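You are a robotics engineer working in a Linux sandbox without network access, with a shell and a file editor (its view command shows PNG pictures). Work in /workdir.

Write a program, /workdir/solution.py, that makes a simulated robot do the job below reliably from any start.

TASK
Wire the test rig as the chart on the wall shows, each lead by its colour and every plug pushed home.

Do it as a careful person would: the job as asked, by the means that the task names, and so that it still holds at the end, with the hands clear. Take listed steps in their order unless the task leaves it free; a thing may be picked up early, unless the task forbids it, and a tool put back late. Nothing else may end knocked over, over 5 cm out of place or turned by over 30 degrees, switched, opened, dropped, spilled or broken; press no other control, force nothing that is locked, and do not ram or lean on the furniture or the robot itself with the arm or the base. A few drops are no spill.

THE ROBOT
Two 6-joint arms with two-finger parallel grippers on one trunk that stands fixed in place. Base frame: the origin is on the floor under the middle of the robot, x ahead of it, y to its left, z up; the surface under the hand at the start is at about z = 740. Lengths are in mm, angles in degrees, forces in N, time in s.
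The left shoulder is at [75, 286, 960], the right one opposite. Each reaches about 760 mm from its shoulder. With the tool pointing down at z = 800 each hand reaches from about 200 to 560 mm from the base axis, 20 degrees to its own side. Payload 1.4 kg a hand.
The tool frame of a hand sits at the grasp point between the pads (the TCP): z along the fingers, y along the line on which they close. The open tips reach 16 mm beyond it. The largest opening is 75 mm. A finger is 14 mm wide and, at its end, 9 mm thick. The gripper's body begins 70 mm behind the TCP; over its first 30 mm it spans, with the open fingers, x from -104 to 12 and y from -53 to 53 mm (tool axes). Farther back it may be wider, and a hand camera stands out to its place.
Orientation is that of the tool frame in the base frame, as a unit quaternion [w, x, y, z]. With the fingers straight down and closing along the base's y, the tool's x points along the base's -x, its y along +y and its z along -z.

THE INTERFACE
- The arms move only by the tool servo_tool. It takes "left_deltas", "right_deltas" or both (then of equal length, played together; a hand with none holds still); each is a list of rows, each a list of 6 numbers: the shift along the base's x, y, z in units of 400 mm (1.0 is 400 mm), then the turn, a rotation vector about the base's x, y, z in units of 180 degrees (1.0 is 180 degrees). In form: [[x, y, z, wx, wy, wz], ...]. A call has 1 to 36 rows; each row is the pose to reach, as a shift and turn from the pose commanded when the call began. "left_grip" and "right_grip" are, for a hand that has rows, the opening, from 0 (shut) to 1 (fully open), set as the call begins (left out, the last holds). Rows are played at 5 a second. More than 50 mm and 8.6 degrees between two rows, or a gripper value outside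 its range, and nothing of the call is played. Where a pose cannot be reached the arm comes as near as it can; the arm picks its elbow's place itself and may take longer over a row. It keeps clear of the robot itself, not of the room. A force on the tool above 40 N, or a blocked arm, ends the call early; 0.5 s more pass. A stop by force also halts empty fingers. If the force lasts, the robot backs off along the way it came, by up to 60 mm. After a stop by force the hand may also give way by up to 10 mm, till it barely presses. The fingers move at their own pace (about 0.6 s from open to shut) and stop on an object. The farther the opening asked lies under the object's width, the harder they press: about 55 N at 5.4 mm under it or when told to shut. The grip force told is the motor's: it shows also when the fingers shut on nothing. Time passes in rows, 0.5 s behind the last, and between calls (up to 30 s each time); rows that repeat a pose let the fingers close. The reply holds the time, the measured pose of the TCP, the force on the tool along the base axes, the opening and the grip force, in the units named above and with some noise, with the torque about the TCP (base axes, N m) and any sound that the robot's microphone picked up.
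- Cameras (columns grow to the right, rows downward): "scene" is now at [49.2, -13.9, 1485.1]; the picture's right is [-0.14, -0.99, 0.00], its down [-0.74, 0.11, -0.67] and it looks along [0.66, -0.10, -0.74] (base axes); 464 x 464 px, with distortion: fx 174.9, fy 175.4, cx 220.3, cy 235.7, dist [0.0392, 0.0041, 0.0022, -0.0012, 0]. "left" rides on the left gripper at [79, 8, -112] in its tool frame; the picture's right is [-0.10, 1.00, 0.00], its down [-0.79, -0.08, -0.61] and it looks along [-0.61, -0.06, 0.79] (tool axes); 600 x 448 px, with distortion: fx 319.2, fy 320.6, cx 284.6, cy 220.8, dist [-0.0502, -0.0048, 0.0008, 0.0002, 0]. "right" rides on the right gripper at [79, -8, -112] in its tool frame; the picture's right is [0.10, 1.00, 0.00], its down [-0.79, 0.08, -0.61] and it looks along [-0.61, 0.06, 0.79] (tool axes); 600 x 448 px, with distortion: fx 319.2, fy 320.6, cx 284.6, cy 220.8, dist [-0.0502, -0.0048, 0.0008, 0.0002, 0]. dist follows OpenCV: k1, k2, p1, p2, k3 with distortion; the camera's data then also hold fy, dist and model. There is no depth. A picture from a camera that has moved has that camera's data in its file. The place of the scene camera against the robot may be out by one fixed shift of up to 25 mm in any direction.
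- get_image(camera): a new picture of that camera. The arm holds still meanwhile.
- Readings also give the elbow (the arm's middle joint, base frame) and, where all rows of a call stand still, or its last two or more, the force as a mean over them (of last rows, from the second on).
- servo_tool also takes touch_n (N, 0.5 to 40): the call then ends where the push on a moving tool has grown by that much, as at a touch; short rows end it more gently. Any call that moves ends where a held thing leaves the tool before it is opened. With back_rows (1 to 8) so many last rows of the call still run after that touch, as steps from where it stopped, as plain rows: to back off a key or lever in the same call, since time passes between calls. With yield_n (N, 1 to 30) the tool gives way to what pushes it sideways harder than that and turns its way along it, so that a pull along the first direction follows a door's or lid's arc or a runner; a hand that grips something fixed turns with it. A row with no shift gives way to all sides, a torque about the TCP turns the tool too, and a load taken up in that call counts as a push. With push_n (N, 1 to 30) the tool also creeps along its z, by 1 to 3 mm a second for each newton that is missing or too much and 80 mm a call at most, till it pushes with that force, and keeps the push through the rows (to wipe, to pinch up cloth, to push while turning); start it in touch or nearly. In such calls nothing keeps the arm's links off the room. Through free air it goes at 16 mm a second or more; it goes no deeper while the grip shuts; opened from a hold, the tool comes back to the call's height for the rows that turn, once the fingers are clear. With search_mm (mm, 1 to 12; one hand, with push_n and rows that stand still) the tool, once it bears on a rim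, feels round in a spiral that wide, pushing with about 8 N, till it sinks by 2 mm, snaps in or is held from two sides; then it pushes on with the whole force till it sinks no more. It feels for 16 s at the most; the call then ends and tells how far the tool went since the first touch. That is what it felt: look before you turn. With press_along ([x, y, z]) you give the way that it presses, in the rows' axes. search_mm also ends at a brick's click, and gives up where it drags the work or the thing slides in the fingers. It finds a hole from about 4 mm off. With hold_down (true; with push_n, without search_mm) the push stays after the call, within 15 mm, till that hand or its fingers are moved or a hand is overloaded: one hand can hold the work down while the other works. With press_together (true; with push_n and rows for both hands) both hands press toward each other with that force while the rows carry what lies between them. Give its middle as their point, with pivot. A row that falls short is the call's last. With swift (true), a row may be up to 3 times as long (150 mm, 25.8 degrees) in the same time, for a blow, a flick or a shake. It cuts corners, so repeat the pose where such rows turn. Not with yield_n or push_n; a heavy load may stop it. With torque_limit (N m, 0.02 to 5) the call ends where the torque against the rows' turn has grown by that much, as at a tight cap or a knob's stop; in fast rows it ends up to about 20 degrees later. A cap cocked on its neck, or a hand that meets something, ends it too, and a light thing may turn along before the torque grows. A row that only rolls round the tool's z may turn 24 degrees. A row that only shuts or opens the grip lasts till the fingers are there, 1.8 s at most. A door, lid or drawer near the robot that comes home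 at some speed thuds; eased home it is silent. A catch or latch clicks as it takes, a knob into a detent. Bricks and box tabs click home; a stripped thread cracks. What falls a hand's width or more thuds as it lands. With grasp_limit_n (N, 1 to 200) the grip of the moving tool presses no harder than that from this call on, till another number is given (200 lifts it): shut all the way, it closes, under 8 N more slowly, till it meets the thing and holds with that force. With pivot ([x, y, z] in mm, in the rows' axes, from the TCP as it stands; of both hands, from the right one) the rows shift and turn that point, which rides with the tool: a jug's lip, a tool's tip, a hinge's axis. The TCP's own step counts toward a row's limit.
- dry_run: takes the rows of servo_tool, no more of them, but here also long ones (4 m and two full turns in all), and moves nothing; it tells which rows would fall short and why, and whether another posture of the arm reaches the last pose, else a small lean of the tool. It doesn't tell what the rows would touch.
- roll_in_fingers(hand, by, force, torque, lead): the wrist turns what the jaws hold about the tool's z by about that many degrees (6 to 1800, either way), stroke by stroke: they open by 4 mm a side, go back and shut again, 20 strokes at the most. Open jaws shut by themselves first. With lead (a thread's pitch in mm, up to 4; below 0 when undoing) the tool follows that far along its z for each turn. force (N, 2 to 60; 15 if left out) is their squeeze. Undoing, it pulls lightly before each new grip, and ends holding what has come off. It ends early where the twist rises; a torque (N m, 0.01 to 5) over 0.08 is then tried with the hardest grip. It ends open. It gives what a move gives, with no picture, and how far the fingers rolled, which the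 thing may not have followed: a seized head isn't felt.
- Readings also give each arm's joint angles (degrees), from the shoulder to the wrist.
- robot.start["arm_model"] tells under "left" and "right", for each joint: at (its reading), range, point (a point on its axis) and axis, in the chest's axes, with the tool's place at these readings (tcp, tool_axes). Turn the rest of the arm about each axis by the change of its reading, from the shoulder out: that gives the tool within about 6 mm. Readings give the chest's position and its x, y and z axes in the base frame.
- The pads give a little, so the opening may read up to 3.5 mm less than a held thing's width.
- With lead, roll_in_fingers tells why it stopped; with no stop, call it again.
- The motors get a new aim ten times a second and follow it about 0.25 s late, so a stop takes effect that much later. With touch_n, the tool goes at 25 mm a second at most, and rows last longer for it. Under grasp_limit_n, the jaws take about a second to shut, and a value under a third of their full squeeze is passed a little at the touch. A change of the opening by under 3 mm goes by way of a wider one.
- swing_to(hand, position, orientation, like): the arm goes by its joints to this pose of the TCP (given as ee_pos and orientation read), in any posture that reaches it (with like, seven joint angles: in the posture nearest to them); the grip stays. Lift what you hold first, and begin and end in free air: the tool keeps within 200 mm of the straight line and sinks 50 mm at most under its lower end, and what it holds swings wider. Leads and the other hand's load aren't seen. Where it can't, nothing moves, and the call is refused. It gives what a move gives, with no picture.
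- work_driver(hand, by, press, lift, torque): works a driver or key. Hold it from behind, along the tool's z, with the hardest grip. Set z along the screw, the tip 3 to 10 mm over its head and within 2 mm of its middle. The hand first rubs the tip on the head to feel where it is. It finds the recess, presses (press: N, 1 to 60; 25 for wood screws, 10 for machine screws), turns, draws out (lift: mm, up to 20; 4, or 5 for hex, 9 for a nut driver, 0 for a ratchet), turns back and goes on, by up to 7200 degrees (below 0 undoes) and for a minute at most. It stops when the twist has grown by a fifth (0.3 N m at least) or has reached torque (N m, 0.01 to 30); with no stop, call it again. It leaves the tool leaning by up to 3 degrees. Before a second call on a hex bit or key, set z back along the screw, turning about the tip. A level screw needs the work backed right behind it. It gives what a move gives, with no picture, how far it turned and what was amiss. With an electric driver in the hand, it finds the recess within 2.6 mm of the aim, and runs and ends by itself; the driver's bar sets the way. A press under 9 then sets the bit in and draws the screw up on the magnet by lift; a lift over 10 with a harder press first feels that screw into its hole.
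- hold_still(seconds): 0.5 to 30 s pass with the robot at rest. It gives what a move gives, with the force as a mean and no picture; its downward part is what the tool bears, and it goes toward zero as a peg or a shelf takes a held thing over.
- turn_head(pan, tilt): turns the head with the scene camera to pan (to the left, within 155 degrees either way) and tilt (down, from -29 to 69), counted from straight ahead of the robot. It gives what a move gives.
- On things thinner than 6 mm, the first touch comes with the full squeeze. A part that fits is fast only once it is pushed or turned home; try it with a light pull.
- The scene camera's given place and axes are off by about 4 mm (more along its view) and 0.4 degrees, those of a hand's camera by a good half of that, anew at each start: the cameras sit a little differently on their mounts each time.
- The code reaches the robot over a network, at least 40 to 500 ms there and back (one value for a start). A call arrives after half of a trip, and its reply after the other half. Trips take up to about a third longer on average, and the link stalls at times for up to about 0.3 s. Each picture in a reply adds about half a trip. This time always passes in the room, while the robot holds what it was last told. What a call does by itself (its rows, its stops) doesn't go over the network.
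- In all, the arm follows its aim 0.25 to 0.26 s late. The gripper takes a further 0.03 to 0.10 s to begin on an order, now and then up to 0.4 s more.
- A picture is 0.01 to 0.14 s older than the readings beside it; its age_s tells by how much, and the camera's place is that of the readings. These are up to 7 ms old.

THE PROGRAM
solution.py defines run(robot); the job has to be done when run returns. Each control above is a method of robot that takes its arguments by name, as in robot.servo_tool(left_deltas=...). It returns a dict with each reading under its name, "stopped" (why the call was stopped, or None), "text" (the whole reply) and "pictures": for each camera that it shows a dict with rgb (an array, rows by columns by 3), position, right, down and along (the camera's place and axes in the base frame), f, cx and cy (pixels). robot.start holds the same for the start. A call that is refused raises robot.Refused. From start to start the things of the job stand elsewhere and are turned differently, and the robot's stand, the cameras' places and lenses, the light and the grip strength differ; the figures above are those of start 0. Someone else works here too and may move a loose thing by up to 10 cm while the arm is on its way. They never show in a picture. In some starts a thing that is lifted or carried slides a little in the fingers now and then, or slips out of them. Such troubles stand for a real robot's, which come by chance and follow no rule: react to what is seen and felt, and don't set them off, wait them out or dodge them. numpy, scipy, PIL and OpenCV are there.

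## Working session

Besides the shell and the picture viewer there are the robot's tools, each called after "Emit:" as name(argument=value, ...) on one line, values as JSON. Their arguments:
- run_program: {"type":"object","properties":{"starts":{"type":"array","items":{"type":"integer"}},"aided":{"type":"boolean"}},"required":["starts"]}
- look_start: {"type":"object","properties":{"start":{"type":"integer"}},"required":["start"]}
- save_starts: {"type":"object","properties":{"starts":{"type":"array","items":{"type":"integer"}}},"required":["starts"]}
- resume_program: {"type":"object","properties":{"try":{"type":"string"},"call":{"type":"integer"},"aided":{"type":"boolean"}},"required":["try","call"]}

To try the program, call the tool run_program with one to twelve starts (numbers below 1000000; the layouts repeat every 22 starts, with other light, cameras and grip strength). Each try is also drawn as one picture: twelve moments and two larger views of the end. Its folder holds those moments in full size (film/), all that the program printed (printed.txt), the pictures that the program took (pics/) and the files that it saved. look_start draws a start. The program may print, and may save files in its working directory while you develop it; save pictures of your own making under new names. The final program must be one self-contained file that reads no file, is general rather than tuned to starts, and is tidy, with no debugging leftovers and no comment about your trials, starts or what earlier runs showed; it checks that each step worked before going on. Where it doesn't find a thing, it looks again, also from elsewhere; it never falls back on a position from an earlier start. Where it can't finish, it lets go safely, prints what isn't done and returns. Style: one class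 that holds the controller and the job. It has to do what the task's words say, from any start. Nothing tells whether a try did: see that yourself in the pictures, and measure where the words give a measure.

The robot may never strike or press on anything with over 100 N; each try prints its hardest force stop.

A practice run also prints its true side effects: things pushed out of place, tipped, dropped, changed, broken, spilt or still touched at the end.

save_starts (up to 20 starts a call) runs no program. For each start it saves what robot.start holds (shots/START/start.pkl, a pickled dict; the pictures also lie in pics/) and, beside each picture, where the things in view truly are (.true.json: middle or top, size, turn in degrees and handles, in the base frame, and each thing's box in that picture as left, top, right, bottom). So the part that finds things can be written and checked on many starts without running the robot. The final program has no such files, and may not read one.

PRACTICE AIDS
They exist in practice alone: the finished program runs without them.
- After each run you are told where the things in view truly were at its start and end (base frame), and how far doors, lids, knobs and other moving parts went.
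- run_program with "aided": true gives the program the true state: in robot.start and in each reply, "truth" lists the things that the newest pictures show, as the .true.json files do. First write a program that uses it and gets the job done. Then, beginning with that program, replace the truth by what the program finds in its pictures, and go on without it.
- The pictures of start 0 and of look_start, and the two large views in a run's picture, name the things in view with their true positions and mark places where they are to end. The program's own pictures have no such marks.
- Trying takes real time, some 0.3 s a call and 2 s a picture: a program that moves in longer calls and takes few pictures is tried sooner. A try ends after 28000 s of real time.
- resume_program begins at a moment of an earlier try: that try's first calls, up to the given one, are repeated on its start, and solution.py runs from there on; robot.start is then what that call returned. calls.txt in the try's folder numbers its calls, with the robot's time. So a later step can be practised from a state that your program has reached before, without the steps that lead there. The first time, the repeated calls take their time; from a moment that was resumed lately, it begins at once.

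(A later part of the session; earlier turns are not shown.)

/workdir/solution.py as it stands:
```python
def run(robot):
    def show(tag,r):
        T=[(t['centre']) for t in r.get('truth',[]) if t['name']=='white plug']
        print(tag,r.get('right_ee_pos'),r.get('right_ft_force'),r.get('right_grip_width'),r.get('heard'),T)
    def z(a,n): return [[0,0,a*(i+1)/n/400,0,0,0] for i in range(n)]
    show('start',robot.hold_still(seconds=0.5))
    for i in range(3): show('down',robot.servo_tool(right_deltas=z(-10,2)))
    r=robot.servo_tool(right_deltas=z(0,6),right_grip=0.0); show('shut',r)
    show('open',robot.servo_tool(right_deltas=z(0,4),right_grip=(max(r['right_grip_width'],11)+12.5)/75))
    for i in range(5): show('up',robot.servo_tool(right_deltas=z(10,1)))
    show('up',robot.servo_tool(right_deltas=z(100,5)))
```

Emit:
resume_program(try="036_start1022", call=433, aided=true)

```text
start 1022: the program ran to its end; ended at 838 s after 12 calls; force stops 0; side effects: none; picture: runs/038_start1022/film.png
truly, at the start (base frame, mm): red lead middle [250.0, 184.0, 743.0]; red plug middle [248.0, 359.0, 746.0], turned 1.0 degrees; red plug middle [251.0, 9.0, 746.0], turned -179.0 degrees; yellow lead middle [292.0, 175.0, 743.0]; yellow plug middle [281.0, 350.0, 746.0], turned 4.0 degrees; yellow plug middle [304.0, -2.0, 746.0], turned -176.0 degrees; blue lead middle [391.0, 59.0, 743.0]; blue plug middle [364.0, 233.0, 746.0], turned 9.0 degrees; blue plug middle [418.0, -116.0, 746.0], turned -171.0 degrees; green lead middle [217.0, -279.0, 743.0]; green plug middle [245.0, -104.0, 746.0], turned -9.0 degrees; white lead middle [372.0, -187.0, 744.0]; white plug middle [347.0, -14.0, 746.0], turned 12.0 degrees; white plug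 middle [417.0, -356.0, 746.0], turned -168.0 degrees; purple lead middle [388.0, -287.0, 743.0]; purple plug middle [370.0, -111.0, 746.0], turned 6.0 degrees
truly, at the end (base frame, mm): red lead middle [378.0, 195.0, 770.0]; red plug middle [444.0, 322.0, 782.0], turned -89.0 degrees; red plug middle [444.0, 70.0, 782.0], turned -90.0 degrees; yellow lead middle [376.0, 116.0, 772.0]; yellow plug middle [445.0, 240.0, 782.0], turned -90.0 degrees; yellow plug middle [445.0, -9.0, 783.0], turned -91.0 degrees; blue lead middle [355.0, 97.0, 761.0]; blue plug middle [445.0, 158.0, 782.0], turned -90.0 degrees; blue plug middle [445.0, 31.0, 782.0], turned -91.0 degrees; green lead middle [359.0, -174.0, 762.0]; green plug middle [445.0, -90.0, 782.0], turned -89.0 degrees; green plug middle [445.0, -258.0, 782.0], turned -90.0 degrees; white lead middle [368.0, -231.0, 759.0]; white plug middle [443.0, -130.0, 781.0], turned -90.0 degrees; white plug middle [443.0, -339.0, 781.0], turned -93.0 degrees; purple lead middle [371.0, -295.0, 753.0]
start [374.3, -195.5, 783.4] [-0.9, 1.0, 2.0] 24.1 None [[443.0, -130.0, 781.0], [443.0, -339.0, 781.0]]
down [373.4, -196.0, 772.4] [2.8, 0.8, 0.9] 24.1 None [[443.0, -130.0, 781.0], [443.0, -339.0, 781.0]]
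down [373.1, -196.8, 761.8] [-0.2, 0.1, 1.0] 24.1 None [[443.0, -130.0, 781.0], [443.0, -339.0, 781.0]]
down [372.8, -196.7, 755.5] [0.1, 0.2, 6.1] 24.1 None [[443.0, -130.0, 781.0], [443.0, -339.0, 781.0]]
shut [371.7, -196.8, 755.4] [-1.2, -0.1, 6.4] 1.4 None [[443.0, -130.0, 781.0], [443.0, -339.0, 781.0]]
open [374.2, -196.0, 755.4] [0.1, -0.8, 5.3] 23.4 None [[443.0, -130.0, 781.0], [443.0, -339.0, 781.0]]
up [373.7, -196.8, 756.1] [2.7, 1.9, -1.5] 22.8 None [[443.0, -130.0, 781.0], [443.0, -339.0, 781.0]]
up [367.7, -198.5, 763.0] [2.1, 1.3, -2.2] 23.2 None [[443.0, -130.0, 781.0], [443.0, -339.0, 781.0]]
up [366.5, -199.2, 771.9] [2.3, 0.7, -3.1] 23.2 None [[443.0, -130.0, 781.0], [443.0, -339.0, 781.0]]
up [366.2, -198.7, 781.7] [1.1, 0.9, -3.4] 23.2 None [[443.0, -130.0, 781.0], [443.0, -339.0, 781.0]]
up [366.7, -198.6, 792.1] [0.6, 0.3, -2.7] 23.2 None [[443.0, -130.0, 781.0], [443.0, -339.0, 781.0]]
up [366.4, -198.7, 891.0] [0.5, -0.1, -2.5] 23.2 None [[443.0, -130.0, 781.0], [443.0, -339.0, 781.0]]
```

```bash
cd /workdir && ls && python fin.py && cp final.py solution.py && wc -l solution.py && cmp solution.py old/final_036.py && echo same
```

```text
an1.py
an2.py
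armfit.py
ba.py
ba2.py
ba3.py
base.py
col.py
dev.py
ed.py
fcal.py
fin.py
final.py
fing.py
jam1.py
job1.py
job2.py
job2b.py
job2c.py
job3.py
job4.py
job5.py
job6.py
job7.py
job8.py
kin.py
lg.sh
main_dev.py
mk.sh
mos.py
off.py
old
part1.py
part2.py
pics
res.py
runs
s1.py
shots
solution.py
start0
t1.py
t10.py
t11.py
t12.py
t13.py
t14.py
t15.py
t16.py
t17.py
t18.py
t19.py
t2.py
t20.py
t21.py
t22.py
t23.py
t24.py
t25.py
t26.py
t27.py
t28.py
t29.py
t3.py
t30.py
t31.py
t32.py
t33.py
t34.py
t35.py
t36.py
t37.py
t38.py
t39.py
t4.py
t40.py
t41.py
t42.py
t43.py
t44.py
t45.py
t46.py
t47.py
t48.py
t49.py
t5.py
t50.py
t51.py
t52.py
t53.py
t54.py
t55.py
t56.py
t57.py
t6.py
t60.py
t61.py
t62.py
t63.py
t7.py
t70.py
t71.py
t72.py
t73.py
t74.py
t75.py
t76.py
t77.py
t78.py
t79.py
t8.py
t80.py
t81.py
t82.py
t9.py
tmp
tools.py
v.sh
1846 lines; over 100: 100 over 110: 0
1845 solution.py
same
```

```bash
cd /workdir && wc -l part1.py part2.py
```

```text
  1020 part1.py
   846 part2.py
  1866 total
```

```bash
cd /workdir && sed -n 1,520p part1.py
```

```text
"""Wire the test rig as its wall chart shows.

All planning is done in the rig's frame: the origin is the middle socket of
the hub, x points into the rig, y to the left and z up (mm and degrees).
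The hand cameras measure the rig, the plugs and the fingers by fitting edge
models, and these fits keep a model of the arms' reading errors up to date.
"""
import itertools
from collections import Counter
from types import SimpleNamespace

import cv2
import numpy as np
from scipy.spatial.transform import Rotation

SIDE = {"left": 1, "right": -1}

# The rig, from left to right as on the chart: name, y and kind of each socket.
PORTS = [("POWER", 120.0, "barrel"), ("A", 80.0, "square"), ("B", 40.0, "square"),
         ("C", 0.0, "square"), ("D", -40.0, "square"), ("USB", -80.0, "usb"),
         ("SOUND", -120.0, "jack")]
DEVICES = [("BATTERY", 372.0, "barrel"), ("JOYSTICK", 290.3, "square"),
           ("SONAR", 208.5, "square"), ("SERVO", -208.5, "square"),
           ("CAMERA", -290.3, "usb"), ("SPEAKER", -372.0, "jack")]
HUB_FACE = (147.4, -33.4, 31.7)       # half width, lower edge, upper edge
DEVICE_FACE = (34.4, -34.7, 32.1)
RIG_DEPTH = 69.8
RAIL_EDGE = (-6.0, 410.0, -38.0)      # the front edge of the plate under the boxes: x, half length, z
MAT_Z = -43.0
WALL_X = 85.0
SEARCH_FROM = (-530.0, 80.0, -778.0, 0.0)     # the search begins with the rig an arm's length ahead

# Plugs. A plug's frame sits in the middle of its body, with x toward the tip.
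KINDS = {"square": SimpleNamespace(hole=(12.4, 8.9), tip=13.0, width=17.0, round=False),
         "usb": SimpleNamespace(hole=(12.8, 5.3), tip=9.0, width=17.0, round=False),
         "barrel": SimpleNamespace(hole=(6.1, 6.1), tip=10.0, width=13.0, round=True),
         "jack": SimpleNamespace(hole=(4.1, 4.1), tip=14.0, width=13.0, round=True)}
HALF_LENGTH = 13.0
HALF_HEIGHT = 6.5
SLEEVE = 10.0
REST_Z = MAT_Z + HALF_HEIGHT          # the middle of a lying plug
LEAD_Z = MAT_Z + 2.5                  # the middle of a lying lead
LEAD_OPENING = 24.0
HEMMED = 0.05                         # a plug with more of other leads around it cannot be gripped alone
LEAD_REACH = 340.0                    # about as far as a loose plug lies from its mate
CAUGHT = 2.8                          # a tip that goes this deep has found its socket
HOME_GAP = 1.4                        # a plug that seems to stand out more is pushed once more
MOST_GAP = 2.3                        # and after that, it may seem to stand out this much
MOST_TRIES = 8                        # for each socket

# Colours as log(red / green) and log(blue / green), counted from the mat's.
TINTS = {"red": (1.6, -0.07), "yellow": (0.45, -1.8), "green": (-0.55, -0.39),
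         "blue": (-0.54, 1.04), "purple": (0.72, 1.15), "white": (0.18, 0.17)}

# The chart on the wall: its middle, and from there (y, z) its pins and the ends of its lines.
CHART = np.array([WALL_X, 0.0, 230.0])
CHART_PINS = np.array([(218.3, 120.2), (-218.3, 120.2), (-218.3, -120.2), (218.3, -120.2)])
CHART_PORTS = [(162.3 - 54.1 * i, 16.0) for i in range(len(PORTS))]
CHART_DEVICES = [(185.3 - 74.1 * i, -57.0) for i in range(len(DEVICES))]

# The outline of a finger in the tool frame, y counted from its inner face.
FINGER_BACK = [(6.0, 2.9, 13.2), (6.7, 7.6, -14.8), (7.5, 19.4, -44.8)]
FINGER_FRONT = [(-6.0, 0.0, 12.8), (-23.5, 0.7, -4.6), (-45.0, 2.6, -25.2)]
FINGER_END = [(6.0, 0.7, 14.7), (6.0, 1.8, 14.7)]
FINGER_CORNERS = [(6.0, 0.0, 14.7), (-9.0, 0.0, 16.5)]
FINGERTIP = np.array([0.0, 0.0, 14.0])
FULL_OPENING = 75.0

# A hand's shut fingers, body, camera and wrist, each by its cross-sections (z, from x, to x, half width).
HAND_SHAPE = [[(15, -6, 6, 3), (-12, -30, 7, 12), (-32, -51, 7, 20), (-50, -94, 8, 25), (-70, -100, 10, 22)],
              [(-65, -70, -16, 54), (-115, -70, -16, 54)],
              [(-106, 60, 88, 15), (-126, -20, 102, 15)],
              [(-100, -35, 15, 30), (-190, -35, 35, 35)]]
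HAND_BOX = list(itertools.product((-104, 12), (-53, 53), (-70, -100)))
STAND = (167.0, 824.0, 36.0)          # the beam of the robot's stand: front, middle z, half height
TRAVEL_Z = 60.0

# The arms: the joints that move and their stiffness (N m / rad). Then, in degrees: how far
# a command has to lead each to overcome its friction, half its play, and how far it droops
# unread for each metre of the lever on which the hand's weight acts.
JOINTS = [0, 1, 3, 4, 5, 6]
STIFFNESS = np.array([80.0, 80.0, 80.0, 10.0, 10.0, 10.0])
ELBOW, WRIST_YAW = 2, 4
FRICTION = np.array([0.24, 0.65, 0.5, 0.25, 0.38, 0.25])
PLAY = np.array([0.15, 0.01, 0.01, 0.04, 0.05, 0.04])
DROOP = np.array([0.0, 1.2, 0.0, 3.0, 10.0, 1.0])
HAND_MIDDLE = np.array([-10.0, 0.0, -100.0])
FLEX = 0.05                           # the share of a joint's strain that its reading misses


class Trouble(Exception):
    """A step did not work out."""


FAULTS = (Trouble, np.linalg.LinAlgError, cv2.error)      # a failed step, or a measurement that broke down


def pose(shift=(0, 0, 0), turn=(0, 0, 0)):
    """The 4x4 pose with this position and rotation vector."""
    result = np.eye(4)
    result[:3, :3] = Rotation.from_rotvec(np.asarray(turn, float), degrees=True).as_matrix()
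    result[:3, 3] = shift
    return result


def tool_pose(position, yaw=0.0, lean=0.0):
    """A hand that points down, leans its fingers ahead and is turned by yaw."""
    return pose(position, (0, 0, yaw)) @ pose(turn=(0, 180 - lean, 0))


def difference(to, start):
    """The shift and rotation vector that lead from one pose to another."""
    turn = Rotation.from_matrix(to[:3, :3] @ start[:3, :3].T).as_rotvec(degrees=True)
    return np.r_[to[:3, 3] - start[:3, 3], turn]


def carry(frame, points):
    """Points given in a frame, expressed in that frame's parent."""
    return np.asarray(points, float) @ frame[:3, :3].T + frame[:3, 3]


def rigid(axes, position):
    """The pose nearest to these slightly noisy axes (columns)."""
    left, _, right = np.linalg.svd(axes)
    result = pose(position)
    result[:3, :3] = left @ right
    return result


def edge(start, end, count, bright=(0, 0, 0)):
    """Samples of a straight edge: point, step to the next, and the brighter side if known."""
    step = (np.asarray(end, float) - start) / count
    points = start + np.outer(np.arange(count) + 0.5, step)
    return np.hstack([points, np.tile(np.r_[step, bright], (count, 1))])


def ramp(value, low, high):
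    """0 at low and beyond, 1 at high and beyond."""
    return np.clip((value - low) / (high - low), 0.0, 1.0)


def heading(frame):
    """The direction of a frame's x axis, seen from above."""
    return np.degrees(np.arctan2(frame[1, 0], frame[0, 0]))


def lean_of(tool):
    """How far a hand that faces the rig leans its fingers ahead."""
    return np.degrees(np.arctan2(tool[0, 2], -tool[2, 2]))


inverse = np.linalg.inv


class RigWiring:
    """The controller and the job."""

    def __init__(self, robot):
        self.robot = robot
        self.reply = robot.start
        # The robot's base in the rig's frame (x, y, z, yaw), then for each arm the
        # lasting and the passing part of its joints' reading errors.
        self.state = np.r_[SEARCH_FROM, np.zeros(24)]
        self.doubt = np.diag(np.r_[[25.0, 25.0, 6.0, 3.0],
                                   np.tile([1.5, 1.5, 1.5, 2.0, 2.0, 2.5] + [0.25] * 6, 2)] ** 2)
        self.arms = {hand: self.make_arm(hand, 4 + 12 * i) for i, hand in enumerate(SIDE)}
        self.rig_edges = self.make_rig_edges()
        self.hand_points = self.make_hand_points()
        self.busy = None          # the arm that is not parked
        self.leads = {}           # colour: its device and its port, as the chart shows
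        self.mat_view = None      # the latest picture of the mat from above
        self.loose = {}           # colour: its plugs as last seen on the mat
        self.plugged = {}         # socket: the colour of the plug in it
        self.latched = set()      # the sockets whose plugs were heard to snap home
        self.seated = {}          # socket whose plug is home: the gap at which it no longer would be
        self.snapped = False      # whether the plug in the hand was heard to snap home
        self.popped = False       # whether a plug was heard to come out
        self.failures = Counter()

    # ------------------------------------------------------------ kinematics

    def make_arm(self, hand, first):
        start = self.robot.start
        model = start["arm_model"][hand]
        chest = rigid(np.array(start["chest axes"], float).T, start["chest position"])
        axes = np.array(model["axis"], float)[JOINTS] @ chest[:3, :3].T
        at = np.array(model["at"], float)[JOINTS]
        arm = SimpleNamespace(
            hand=hand, at=at, q=at, link=at, aim=at, seen_at=at,
            limits=np.array(model["range"], float)[JOINTS].T,
            points=carry(chest, np.array(model["point"])[JOINTS]),
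            axes=axes / np.linalg.norm(axes, axis=1, keepdims=True),
            tool=chest @ rigid(np.array(model["tool_axes"], float).T, model["tcp"]),
            lasting=slice(first, first + 6), passing=slice(first + 6, first + 12),
            leads=np.outer((-1, 1), FRICTION + PLAY), adrift=False,
            opening=start[hand + "_grip_width"], held=None)
        arm.command = arm.tool
        arm.told_mount = inverse(self.read_tool(hand)) @ self.read_camera(start["pictures"][hand])
        arm.mount = arm.told_mount
        return arm

    def read_tool(self, hand):
        w, x, y, z = self.reply[hand + "_orientation"]
        return rigid(Rotation.from_quat([x, y, z, w]).as_matrix(), self.reply[hand + "_ee_pos"])

    @staticmethod
    def read_camera(picture):
        axes = np.array([picture["right"], picture["down"], picture["along"]], float).T
        return rigid(axes, picture["position"])

    @staticmethod
    def forward(arm, q):
        """The tool's pose in the base frame, and its change per degree of each joint."""
        turns = Rotation.from_rotvec(arm.axes * (q - arm.at)[:, None], degrees=True).as_matrix()
        turn, shift, axes, points = np.eye(3), np.zeros(3), [], []
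        for step, axis, point in zip(turns, arm.axes, arm.points):
            axes.append(turn @ axis)
            points.append(turn @ point + shift)
            shift = shift + turn @ (point - step @ point)
            turn = turn @ step
        tool = np.eye(4)
        tool[:3, :3], tool[:3, 3] = turn, shift
        tool = tool @ arm.tool
        sweep = np.radians(np.cross(axes, tool[:3, 3] - np.array(points)))
        return tool, np.vstack([sweep.T, np.transpose(axes)])

    def solve(self, arm, goal, q, margin=0.0, mm_per_degree=3.0):
        """Joint angles near q for a pose in the base frame, and by how much they miss it."""
        weight = np.repeat([1.0, mm_per_degree], 3)
        low, high = arm.limits[0] + margin, arm.limits[1] - margin
        for _ in range(30):
            tool, jacobian = self.forward(arm, q)
            miss = difference(goal, tool) * weight
            if np.linalg.norm(miss) < 0.02:
                break
            jacobian = jacobian * weight[:, None]
            step = np.linalg.solve(jacobian.T @ jacobian + 0.02 * np.eye(6), jacobian.T @ miss)
            q = np.clip(q + step * min(1.0, 20.0 / np.abs(step).max()), low, high)
        return q, np.linalg.norm(miss)

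    def base(self):
        return pose(self.state[:3], (0, 0, self.state[3]))

    def offset(self, arm, q):
        """How far the joints truly are from their readings in this posture."""
        tool, jacobian = self.forward(arm, q)
        lever = np.degrees(jacobian[2]) + np.cross(jacobian[3:].T, tool[:3, :3] @ HAND_MIDDLE)[:, 2]
        return self.state[arm.lasting] + self.state[arm.passing] - DROOP * lever / 1000

    def angles(self, arm):
        """Where the joints truly are."""
        return arm.link + self.offset(arm, arm.q) - FLEX * (arm.aim - arm.q)

    def tool(self, arm):
        """Where the tool truly is, in the rig's frame."""
        return self.base() @ self.forward(arm, self.angles(arm))[0]

    def posture(self, arm, goal, margin=4.0):
        """The joint readings at which the tool is truly at the goal; None if out of reach."""
        goal = inverse(self.base()) @ goal
        dx, dy = goal[:2, 3] - arm.points[0, :2]
        bearing = np.degrees(np.arctan2(dy, dx))
        yaw = np.degrees(np.arctan2(-goal[0, 1], goal[1, 1]))
        twist = (yaw - bearing + 180) % 360 - 180
        guess = np.array([bearing * arm.axes[0, 2], 30, 100, 30, 90,
                          np.clip(twist, -110, 110) * SIDE[arm.hand]])
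        q, miss = self.solve(arm, goal, guess, margin)
        return q - self.offset(arm, q) if miss < 0.5 else None

    def sensitivity(self, arm):
        """How the tool's true pose depends on the state."""
        base = self.base()
        tool, jacobian = self.forward(arm, self.angles(arm))
        result = np.zeros((6, len(self.state)))
        result[:3, :3] = np.eye(3)
        result[:3, 3] = np.radians(np.cross([0, 0, 1], base[:3, :3] @ tool[:3, 3]))
        result[5, 3] = 1.0
        jacobian = np.kron(np.eye(2), base[:3, :3]) @ jacobian
        result[:, arm.lasting] = result[:, arm.passing] = jacobian
        return result

    def age_errors(self, arm):
        """The passing errors fade as the arm moves on from where they were measured."""
        keep = np.ones(len(self.state))
        keep[arm.passing] = 0.9 * np.exp(-np.linalg.norm(arm.q - arm.seen_at) / 60.0)
        self.state *= keep
        self.doubt = self.doubt * np.outer(keep, keep) + np.diag(0.25 ** 2 * (1 - keep ** 2))
        arm.seen_at = arm.q

    def learn(self, sensitivity, change, doubt_after):
        """Take a measured correction of some function of the state into the state."""
        before = sensitivity @ self.doubt @ sensitivity.T
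        gain = self.doubt @ sensitivity.T @ inverse(before)
        self.state += gain @ change
        self.doubt -= gain @ (before - doubt_after) @ gain.T
        self.doubt = (self.doubt + self.doubt.T) / 2

    # ---------------------------------------------------------------- motion

    def play(self, arm, aims, opening=None):
        """Command a series of joint angles, one row each."""
        if arm.adrift:
            self.regain(arm)
        poses, last = [], arm.aim
        for aim in aims:
            aim = self.off_stand(arm, aim, arm.opening if opening is None else opening)
            span = difference(self.forward(arm, aim)[0], self.forward(arm, last)[0])
            count = int(max(np.linalg.norm(span[:3]) / 44, np.linalg.norm(span[3:]) / 7.5)) + 1
            poses += [self.forward(arm, last + (aim - last) * (i + 1) / count)[0]
                      for i in range(count)]
            last = aim
        for first in range(0, len(poses), 36):
            part = poses[first:first + 36]
            rows = [(difference(p, arm.command) / np.repeat([400.0, 180.0], 3)).tolist()
                    for p in part]
            call = {arm.hand + "_deltas": rows}
            if opening is not None and first == 0:
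                call[arm.hand + "_grip"] = opening / FULL_OPENING
            try:
                self.take_reply(arm, self.robot.servo_tool(**call))
            except self.robot.Refused as refusal:
                self.regain(arm)
                raise Trouble("a move was refused: %s" % refusal) from refusal
            arm.command, arm.aim = part[-1], last
            stopped = self.reply["stopped"] or ("out of reach" in self.reply["text"] and "out of reach")
            if stopped:
                self.regain(arm)
                raise Trouble("the arm was stopped: %s" % stopped)

    def stand_gap(self, tool, opening):
        """How much nearer to the robot's stand a hand with this pose (base frame) may come."""
        x, _, z = self.hand_at(tool, opening)
        front, middle, half = STAND
        return np.min(x + 3 * np.maximum(np.abs(z - middle) - half, 0)) - front

    def off_stand(self, arm, q, opening):
        """These joint angles, or ones nearby that keep the hand off the robot's stand."""
        tool = self.forward(arm, q)[0]
        lack = min(-self.stand_gap(tool, opening), 20.0)
        return self.solve(arm, pose((lack, 0, 0)) @ tool, q)[0] if lack > 0.05 else q

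    def take_reply(self, arm, reply):
        self.reply = reply
        self.listen(reply)
        arm.opening = reply[arm.hand + "_grip_width"]
        angles = np.array(reply[arm.hand + "_joint angles"], float)[JOINTS]
        self.follow_motors(arm, self.read_tool(arm.hand), angles)

    def listen(self, reply):
        heard = str(reply.get("heard", ""))
        self.snapped |= "snap" in heard
        self.popped |= "pop" in heard
        if heard not in ("", "None", "[]"): self.note("  heard", heard)  # dev

    def follow_motors(self, arm, tool, near):
        """Take the joint angles from a reading of the tool. The links trail them by the play."""
        arm.q = self.solve(arm, tool, near)[0]
        arm.link = np.clip(arm.link, arm.q - PLAY, arm.q + PLAY)

    def regain(self, arm):
        """After a stop neither arm's commanded pose is known, so command one to where it stands."""
        for other in self.arms.values():
            other.adrift = other is not arm
        arm.command, arm.aim = self.read_tool(arm.hand), arm.q
        x, y, z, w = Rotation.from_matrix(arm.command[:3, :3]).as_quat().tolist()
        try:
            self.take_reply(arm, self.robot.swing_to(
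                hand=arm.hand, position=arm.command[:3, 3].tolist(), orientation=[w, x, y, z],
                like=list(self.reply[arm.hand + "_joint angles"])))
        except self.robot.Refused as refusal:
            print("The arm's command could not be reset:", refusal)

    def path(self, arm, start, end, speed):
        """Joint angles that ease the tool between two postures, straight but for keeping off the wall."""
        first, last = self.forward(arm, start)[0], self.forward(arm, end)[0]
        span = difference(last, first)
        seconds = max(np.linalg.norm(span[:3]) / speed, np.abs(end - start).max() / (speed / 5))
        count = int(5 * seconds) + 2
        result, detour = [], np.zeros(6)
        for t in np.arange(1, count) / count:
            share = t * t * (3 - 2 * t)
            q = start + (end - start) * share
            goal = self.forward(arm, q)[0]
            goal[:3, 3] = first[:3, 3] + span[:3] * share
            fronts = [carry(self.base() @ tool, HAND_BOX)[:, 0].max() for tool in (first, goal, last)]
            allowed = max(fronts[0] * (1 - share) + fronts[2] * share, WALL_X - 35)
            goal[0, 3] -= max(fronts[1] - allowed, 0.0)
            detour = self.solve(arm, goal, q + detour, 2.0, 0.5)[0] - q
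            result.append(q + detour)
        return result + [end]

    def lead_along(self, arm, postures, speed):
        """Commands for going through these postures, leading each joint by its friction and play."""
        aims, start, lead = [], arm.link, arm.aim - arm.link
        for end in postures:
            lead = np.select([end < start - 0.08, end > start + 0.08], arm.leads, np.clip(lead, *arm.leads))
            aims += [q + lead for q in self.path(arm, start, end, speed)]
            start = end
        return aims

    def move(self, arm, postures, speed, opening=None):
        """Move through these postures in free air, and learn how much lead each joint needs."""
        aims = self.lead_along(arm, postures, speed)
        arm.link = ([arm.link] + postures)[-2]
        used = np.outer((-1, 1), postures[-1] - arm.link) > 1.0
        self.play(arm, aims + aims[-1:] * 2, opening)
        usual = np.outer((-1, 1), FRICTION + PLAY)
        arm.leads += used * (0.25 * np.clip(postures[-1] - arm.link, -0.4, 0.4) + 0.08 * (usual - arm.leads))

    def go(self, arm, *goals, speed=150.0, opening=None):
        """Move the tool through free air along these poses."""
        postures = [self.posture(arm, goal) for goal in goals]
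        if any(q is None for q in postures):
            raise Trouble("a pose is out of reach")
        self.move(arm, postures, speed, opening)

    def back_off(self, arm, shift, speed=100.0):
        """Shift the tool, and turn it only as far as the joints' limits demand."""
        goal = inverse(self.base()) @ pose(shift) @ self.tool(arm)
        q = self.solve(arm, goal, self.angles(arm), 6.0, 0.5)[0]
        self.move(arm, [q - self.offset(arm, q)], speed)

    def levers(self, arm, point):
        """How far (mm) a point of the tool moves in the rig's frame for a degree of each joint."""
        base = self.base()
        tool, jacobian = self.forward(arm, self.angles(arm))
        sweep, axes = base[:3, :3] @ jacobian[:3], base[:3, :3] @ jacobian[3:]
        return sweep + np.radians(np.cross(axes.T, point - carry(base, tool[:3, 3]))).T

    def press(self, arm, goal, point, speed, forces):
        """Move to a pose while pushing toward the rig at a point, by straining the soft joints.

        The push (N) goes from the first force to the second before the move,
        holds during it, and then goes through the other forces, one row each.
        """
        q = self.solve(arm, inverse(self.base()) @ goal, self.angles(arm))[0]
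        aims = self.lead_along(arm, [q - self.offset(arm, q)], speed)
        per_newton = (1 + FLEX) * np.degrees(np.degrees(self.levers(arm, point)[0]) / 1000 / STIFFNESS)
        rows = [(aims[0], force) for force in np.linspace(*forces[:2], 4)[1:]]
        rows += [(aim, forces[1]) for aim in aims] + [(aims[-1], force) for force in forces[2:]]
        self.play(arm, [aim + force * per_newton for aim, force in rows])

    def grip(self, arm, opening, rows=5):
        self.play(arm, [arm.aim] * rows, opening)

    @staticmethod
    def make_hand_points():
        """Points on the shut hand, and how they move for each mm that it opens."""
        parts = []
        for part in HAND_SHAPE:
            rings = [[(x, y, z) for x in np.linspace(low, high, 5) for y in (-half, 0, half)]
                     for z, low, high, half in part]
            parts.append(np.vstack([np.linspace(a, b, 4).reshape(-1, 3) for a, b in zip(rings, rings[1:])]))
        spread = [np.sign(parts[0]) * (0, 0.5, 0)] + [np.zeros_like(part) for part in parts[1:]]
        return np.vstack(parts), np.vstack(spread)

    def hand_at(self, tool, opening):
        """The x, y and z of the points on a hand with this pose."""
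        shut, spread = self.hand_points
        return carry(tool, shut + opening * spread).T

    def has_room(self, arm, goal, margin=4.0, gap=0.0, opening=30.0, bend=28.0):
        """Whether the arm reaches a pose with its elbow bent and its hand clear of the rig and the stand."""
        x, y, z = self.hand_at(goal, opening)
        hits = (np.abs(y) < 425) & (((x > -14) & (z < -30)) | ((x > -3) & (z < 36)) | ((x > 8) & (z < 85)))
        hits |= max(x.max(), carry(goal, HAND_BOX)[:, 0].max()) > WALL_X - 13
        for socket in self.plugged:
            hits |= (x > -42) & (np.abs(y - socket[1]) < 12) & (np.abs(z) < 12)
        if hits.any() or self.stand_gap(inverse(self.base()) @ goal, opening) < gap - 25:
            return False
        q = self.posture(arm, goal, margin)
        return q is not None and q[ELBOW] > bend and self.stand_gap(self.forward(arm, q)[0], opening) > gap

    def raised(self, arm, place):
        """A pose above this one from which the hand can move about freely, as a list of one or none."""
        above = place.copy()
        above[0, 3], above[2, 3] = min(place[0, 3], -55.0), max(place[2, 3], TRAVEL_Z)
        useful = np.linalg.norm(above - place) > 10 and self.posture(arm, above) is not None
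        return [above] if useful else []

    def travel(self, arm, goal, opening=None):
        """Move to a pose by way of the free space above the mat."""
        if self.busy and self.busy is not arm:
            self.park(self.busy)
        self.busy = arm
        up = self.raised(arm, self.tool(arm))
        if up and opening == 0 and arm.opening > 5:      # rise first, so as not to shut on a lead
            self.go(arm, up.pop(), speed=200.0)
        self.go(arm, *up, *self.raised(arm, goal), goal, speed=200.0, opening=opening)

    def park(self, arm):
        """Put an arm aside, high and clear of the mat."""
        aside = self.base() @ tool_pose((250, 480 * SIDE[arm.hand], 1000))
        if np.linalg.norm(aside[:3, 3] - self.tool(arm)[:3, 3]) > 30:
            self.go(arm, *self.raised(arm, self.tool(arm)), aside, speed=250.0)
        self.busy = None

    # -------------------------------------------------------------- pictures

    def look(self, arm):
        """A new picture from a hand, with all that is needed to measure in it."""
        reply = self.robot.get_image(camera=arm.hand)
        self.listen(reply)
        picture = reply["pictures"][arm.hand]
        self.follow_motors(arm, self.read_camera(picture) @ inverse(arm.told_mount), arm.q)
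        self.age_errors(arm)
        view = self.make_view(picture, self.tool(arm) @ arm.mount)
        view.free = self.clear_of_gripper(view, arm)
        return view

    @staticmethod
    def make_view(picture, camera):
        rgb = picture["rgb"].astype(np.float32)
        lens = np.array([[picture["f"], 0, picture["cx"]],
                         [0, picture.get("fy", picture["f"]), picture["cy"]], [0, 0, 1.0]])
        return SimpleNamespace(
            rgb=rgb, soft=np.sqrt(rgb + 4) / 4, twins=[], camera=camera, lens=lens, tint=None, colours={},
            dist=np.array(picture.get("dist", np.zeros(5)), float),
            free=np.ones(rgb.shape[:2], np.uint8))
```

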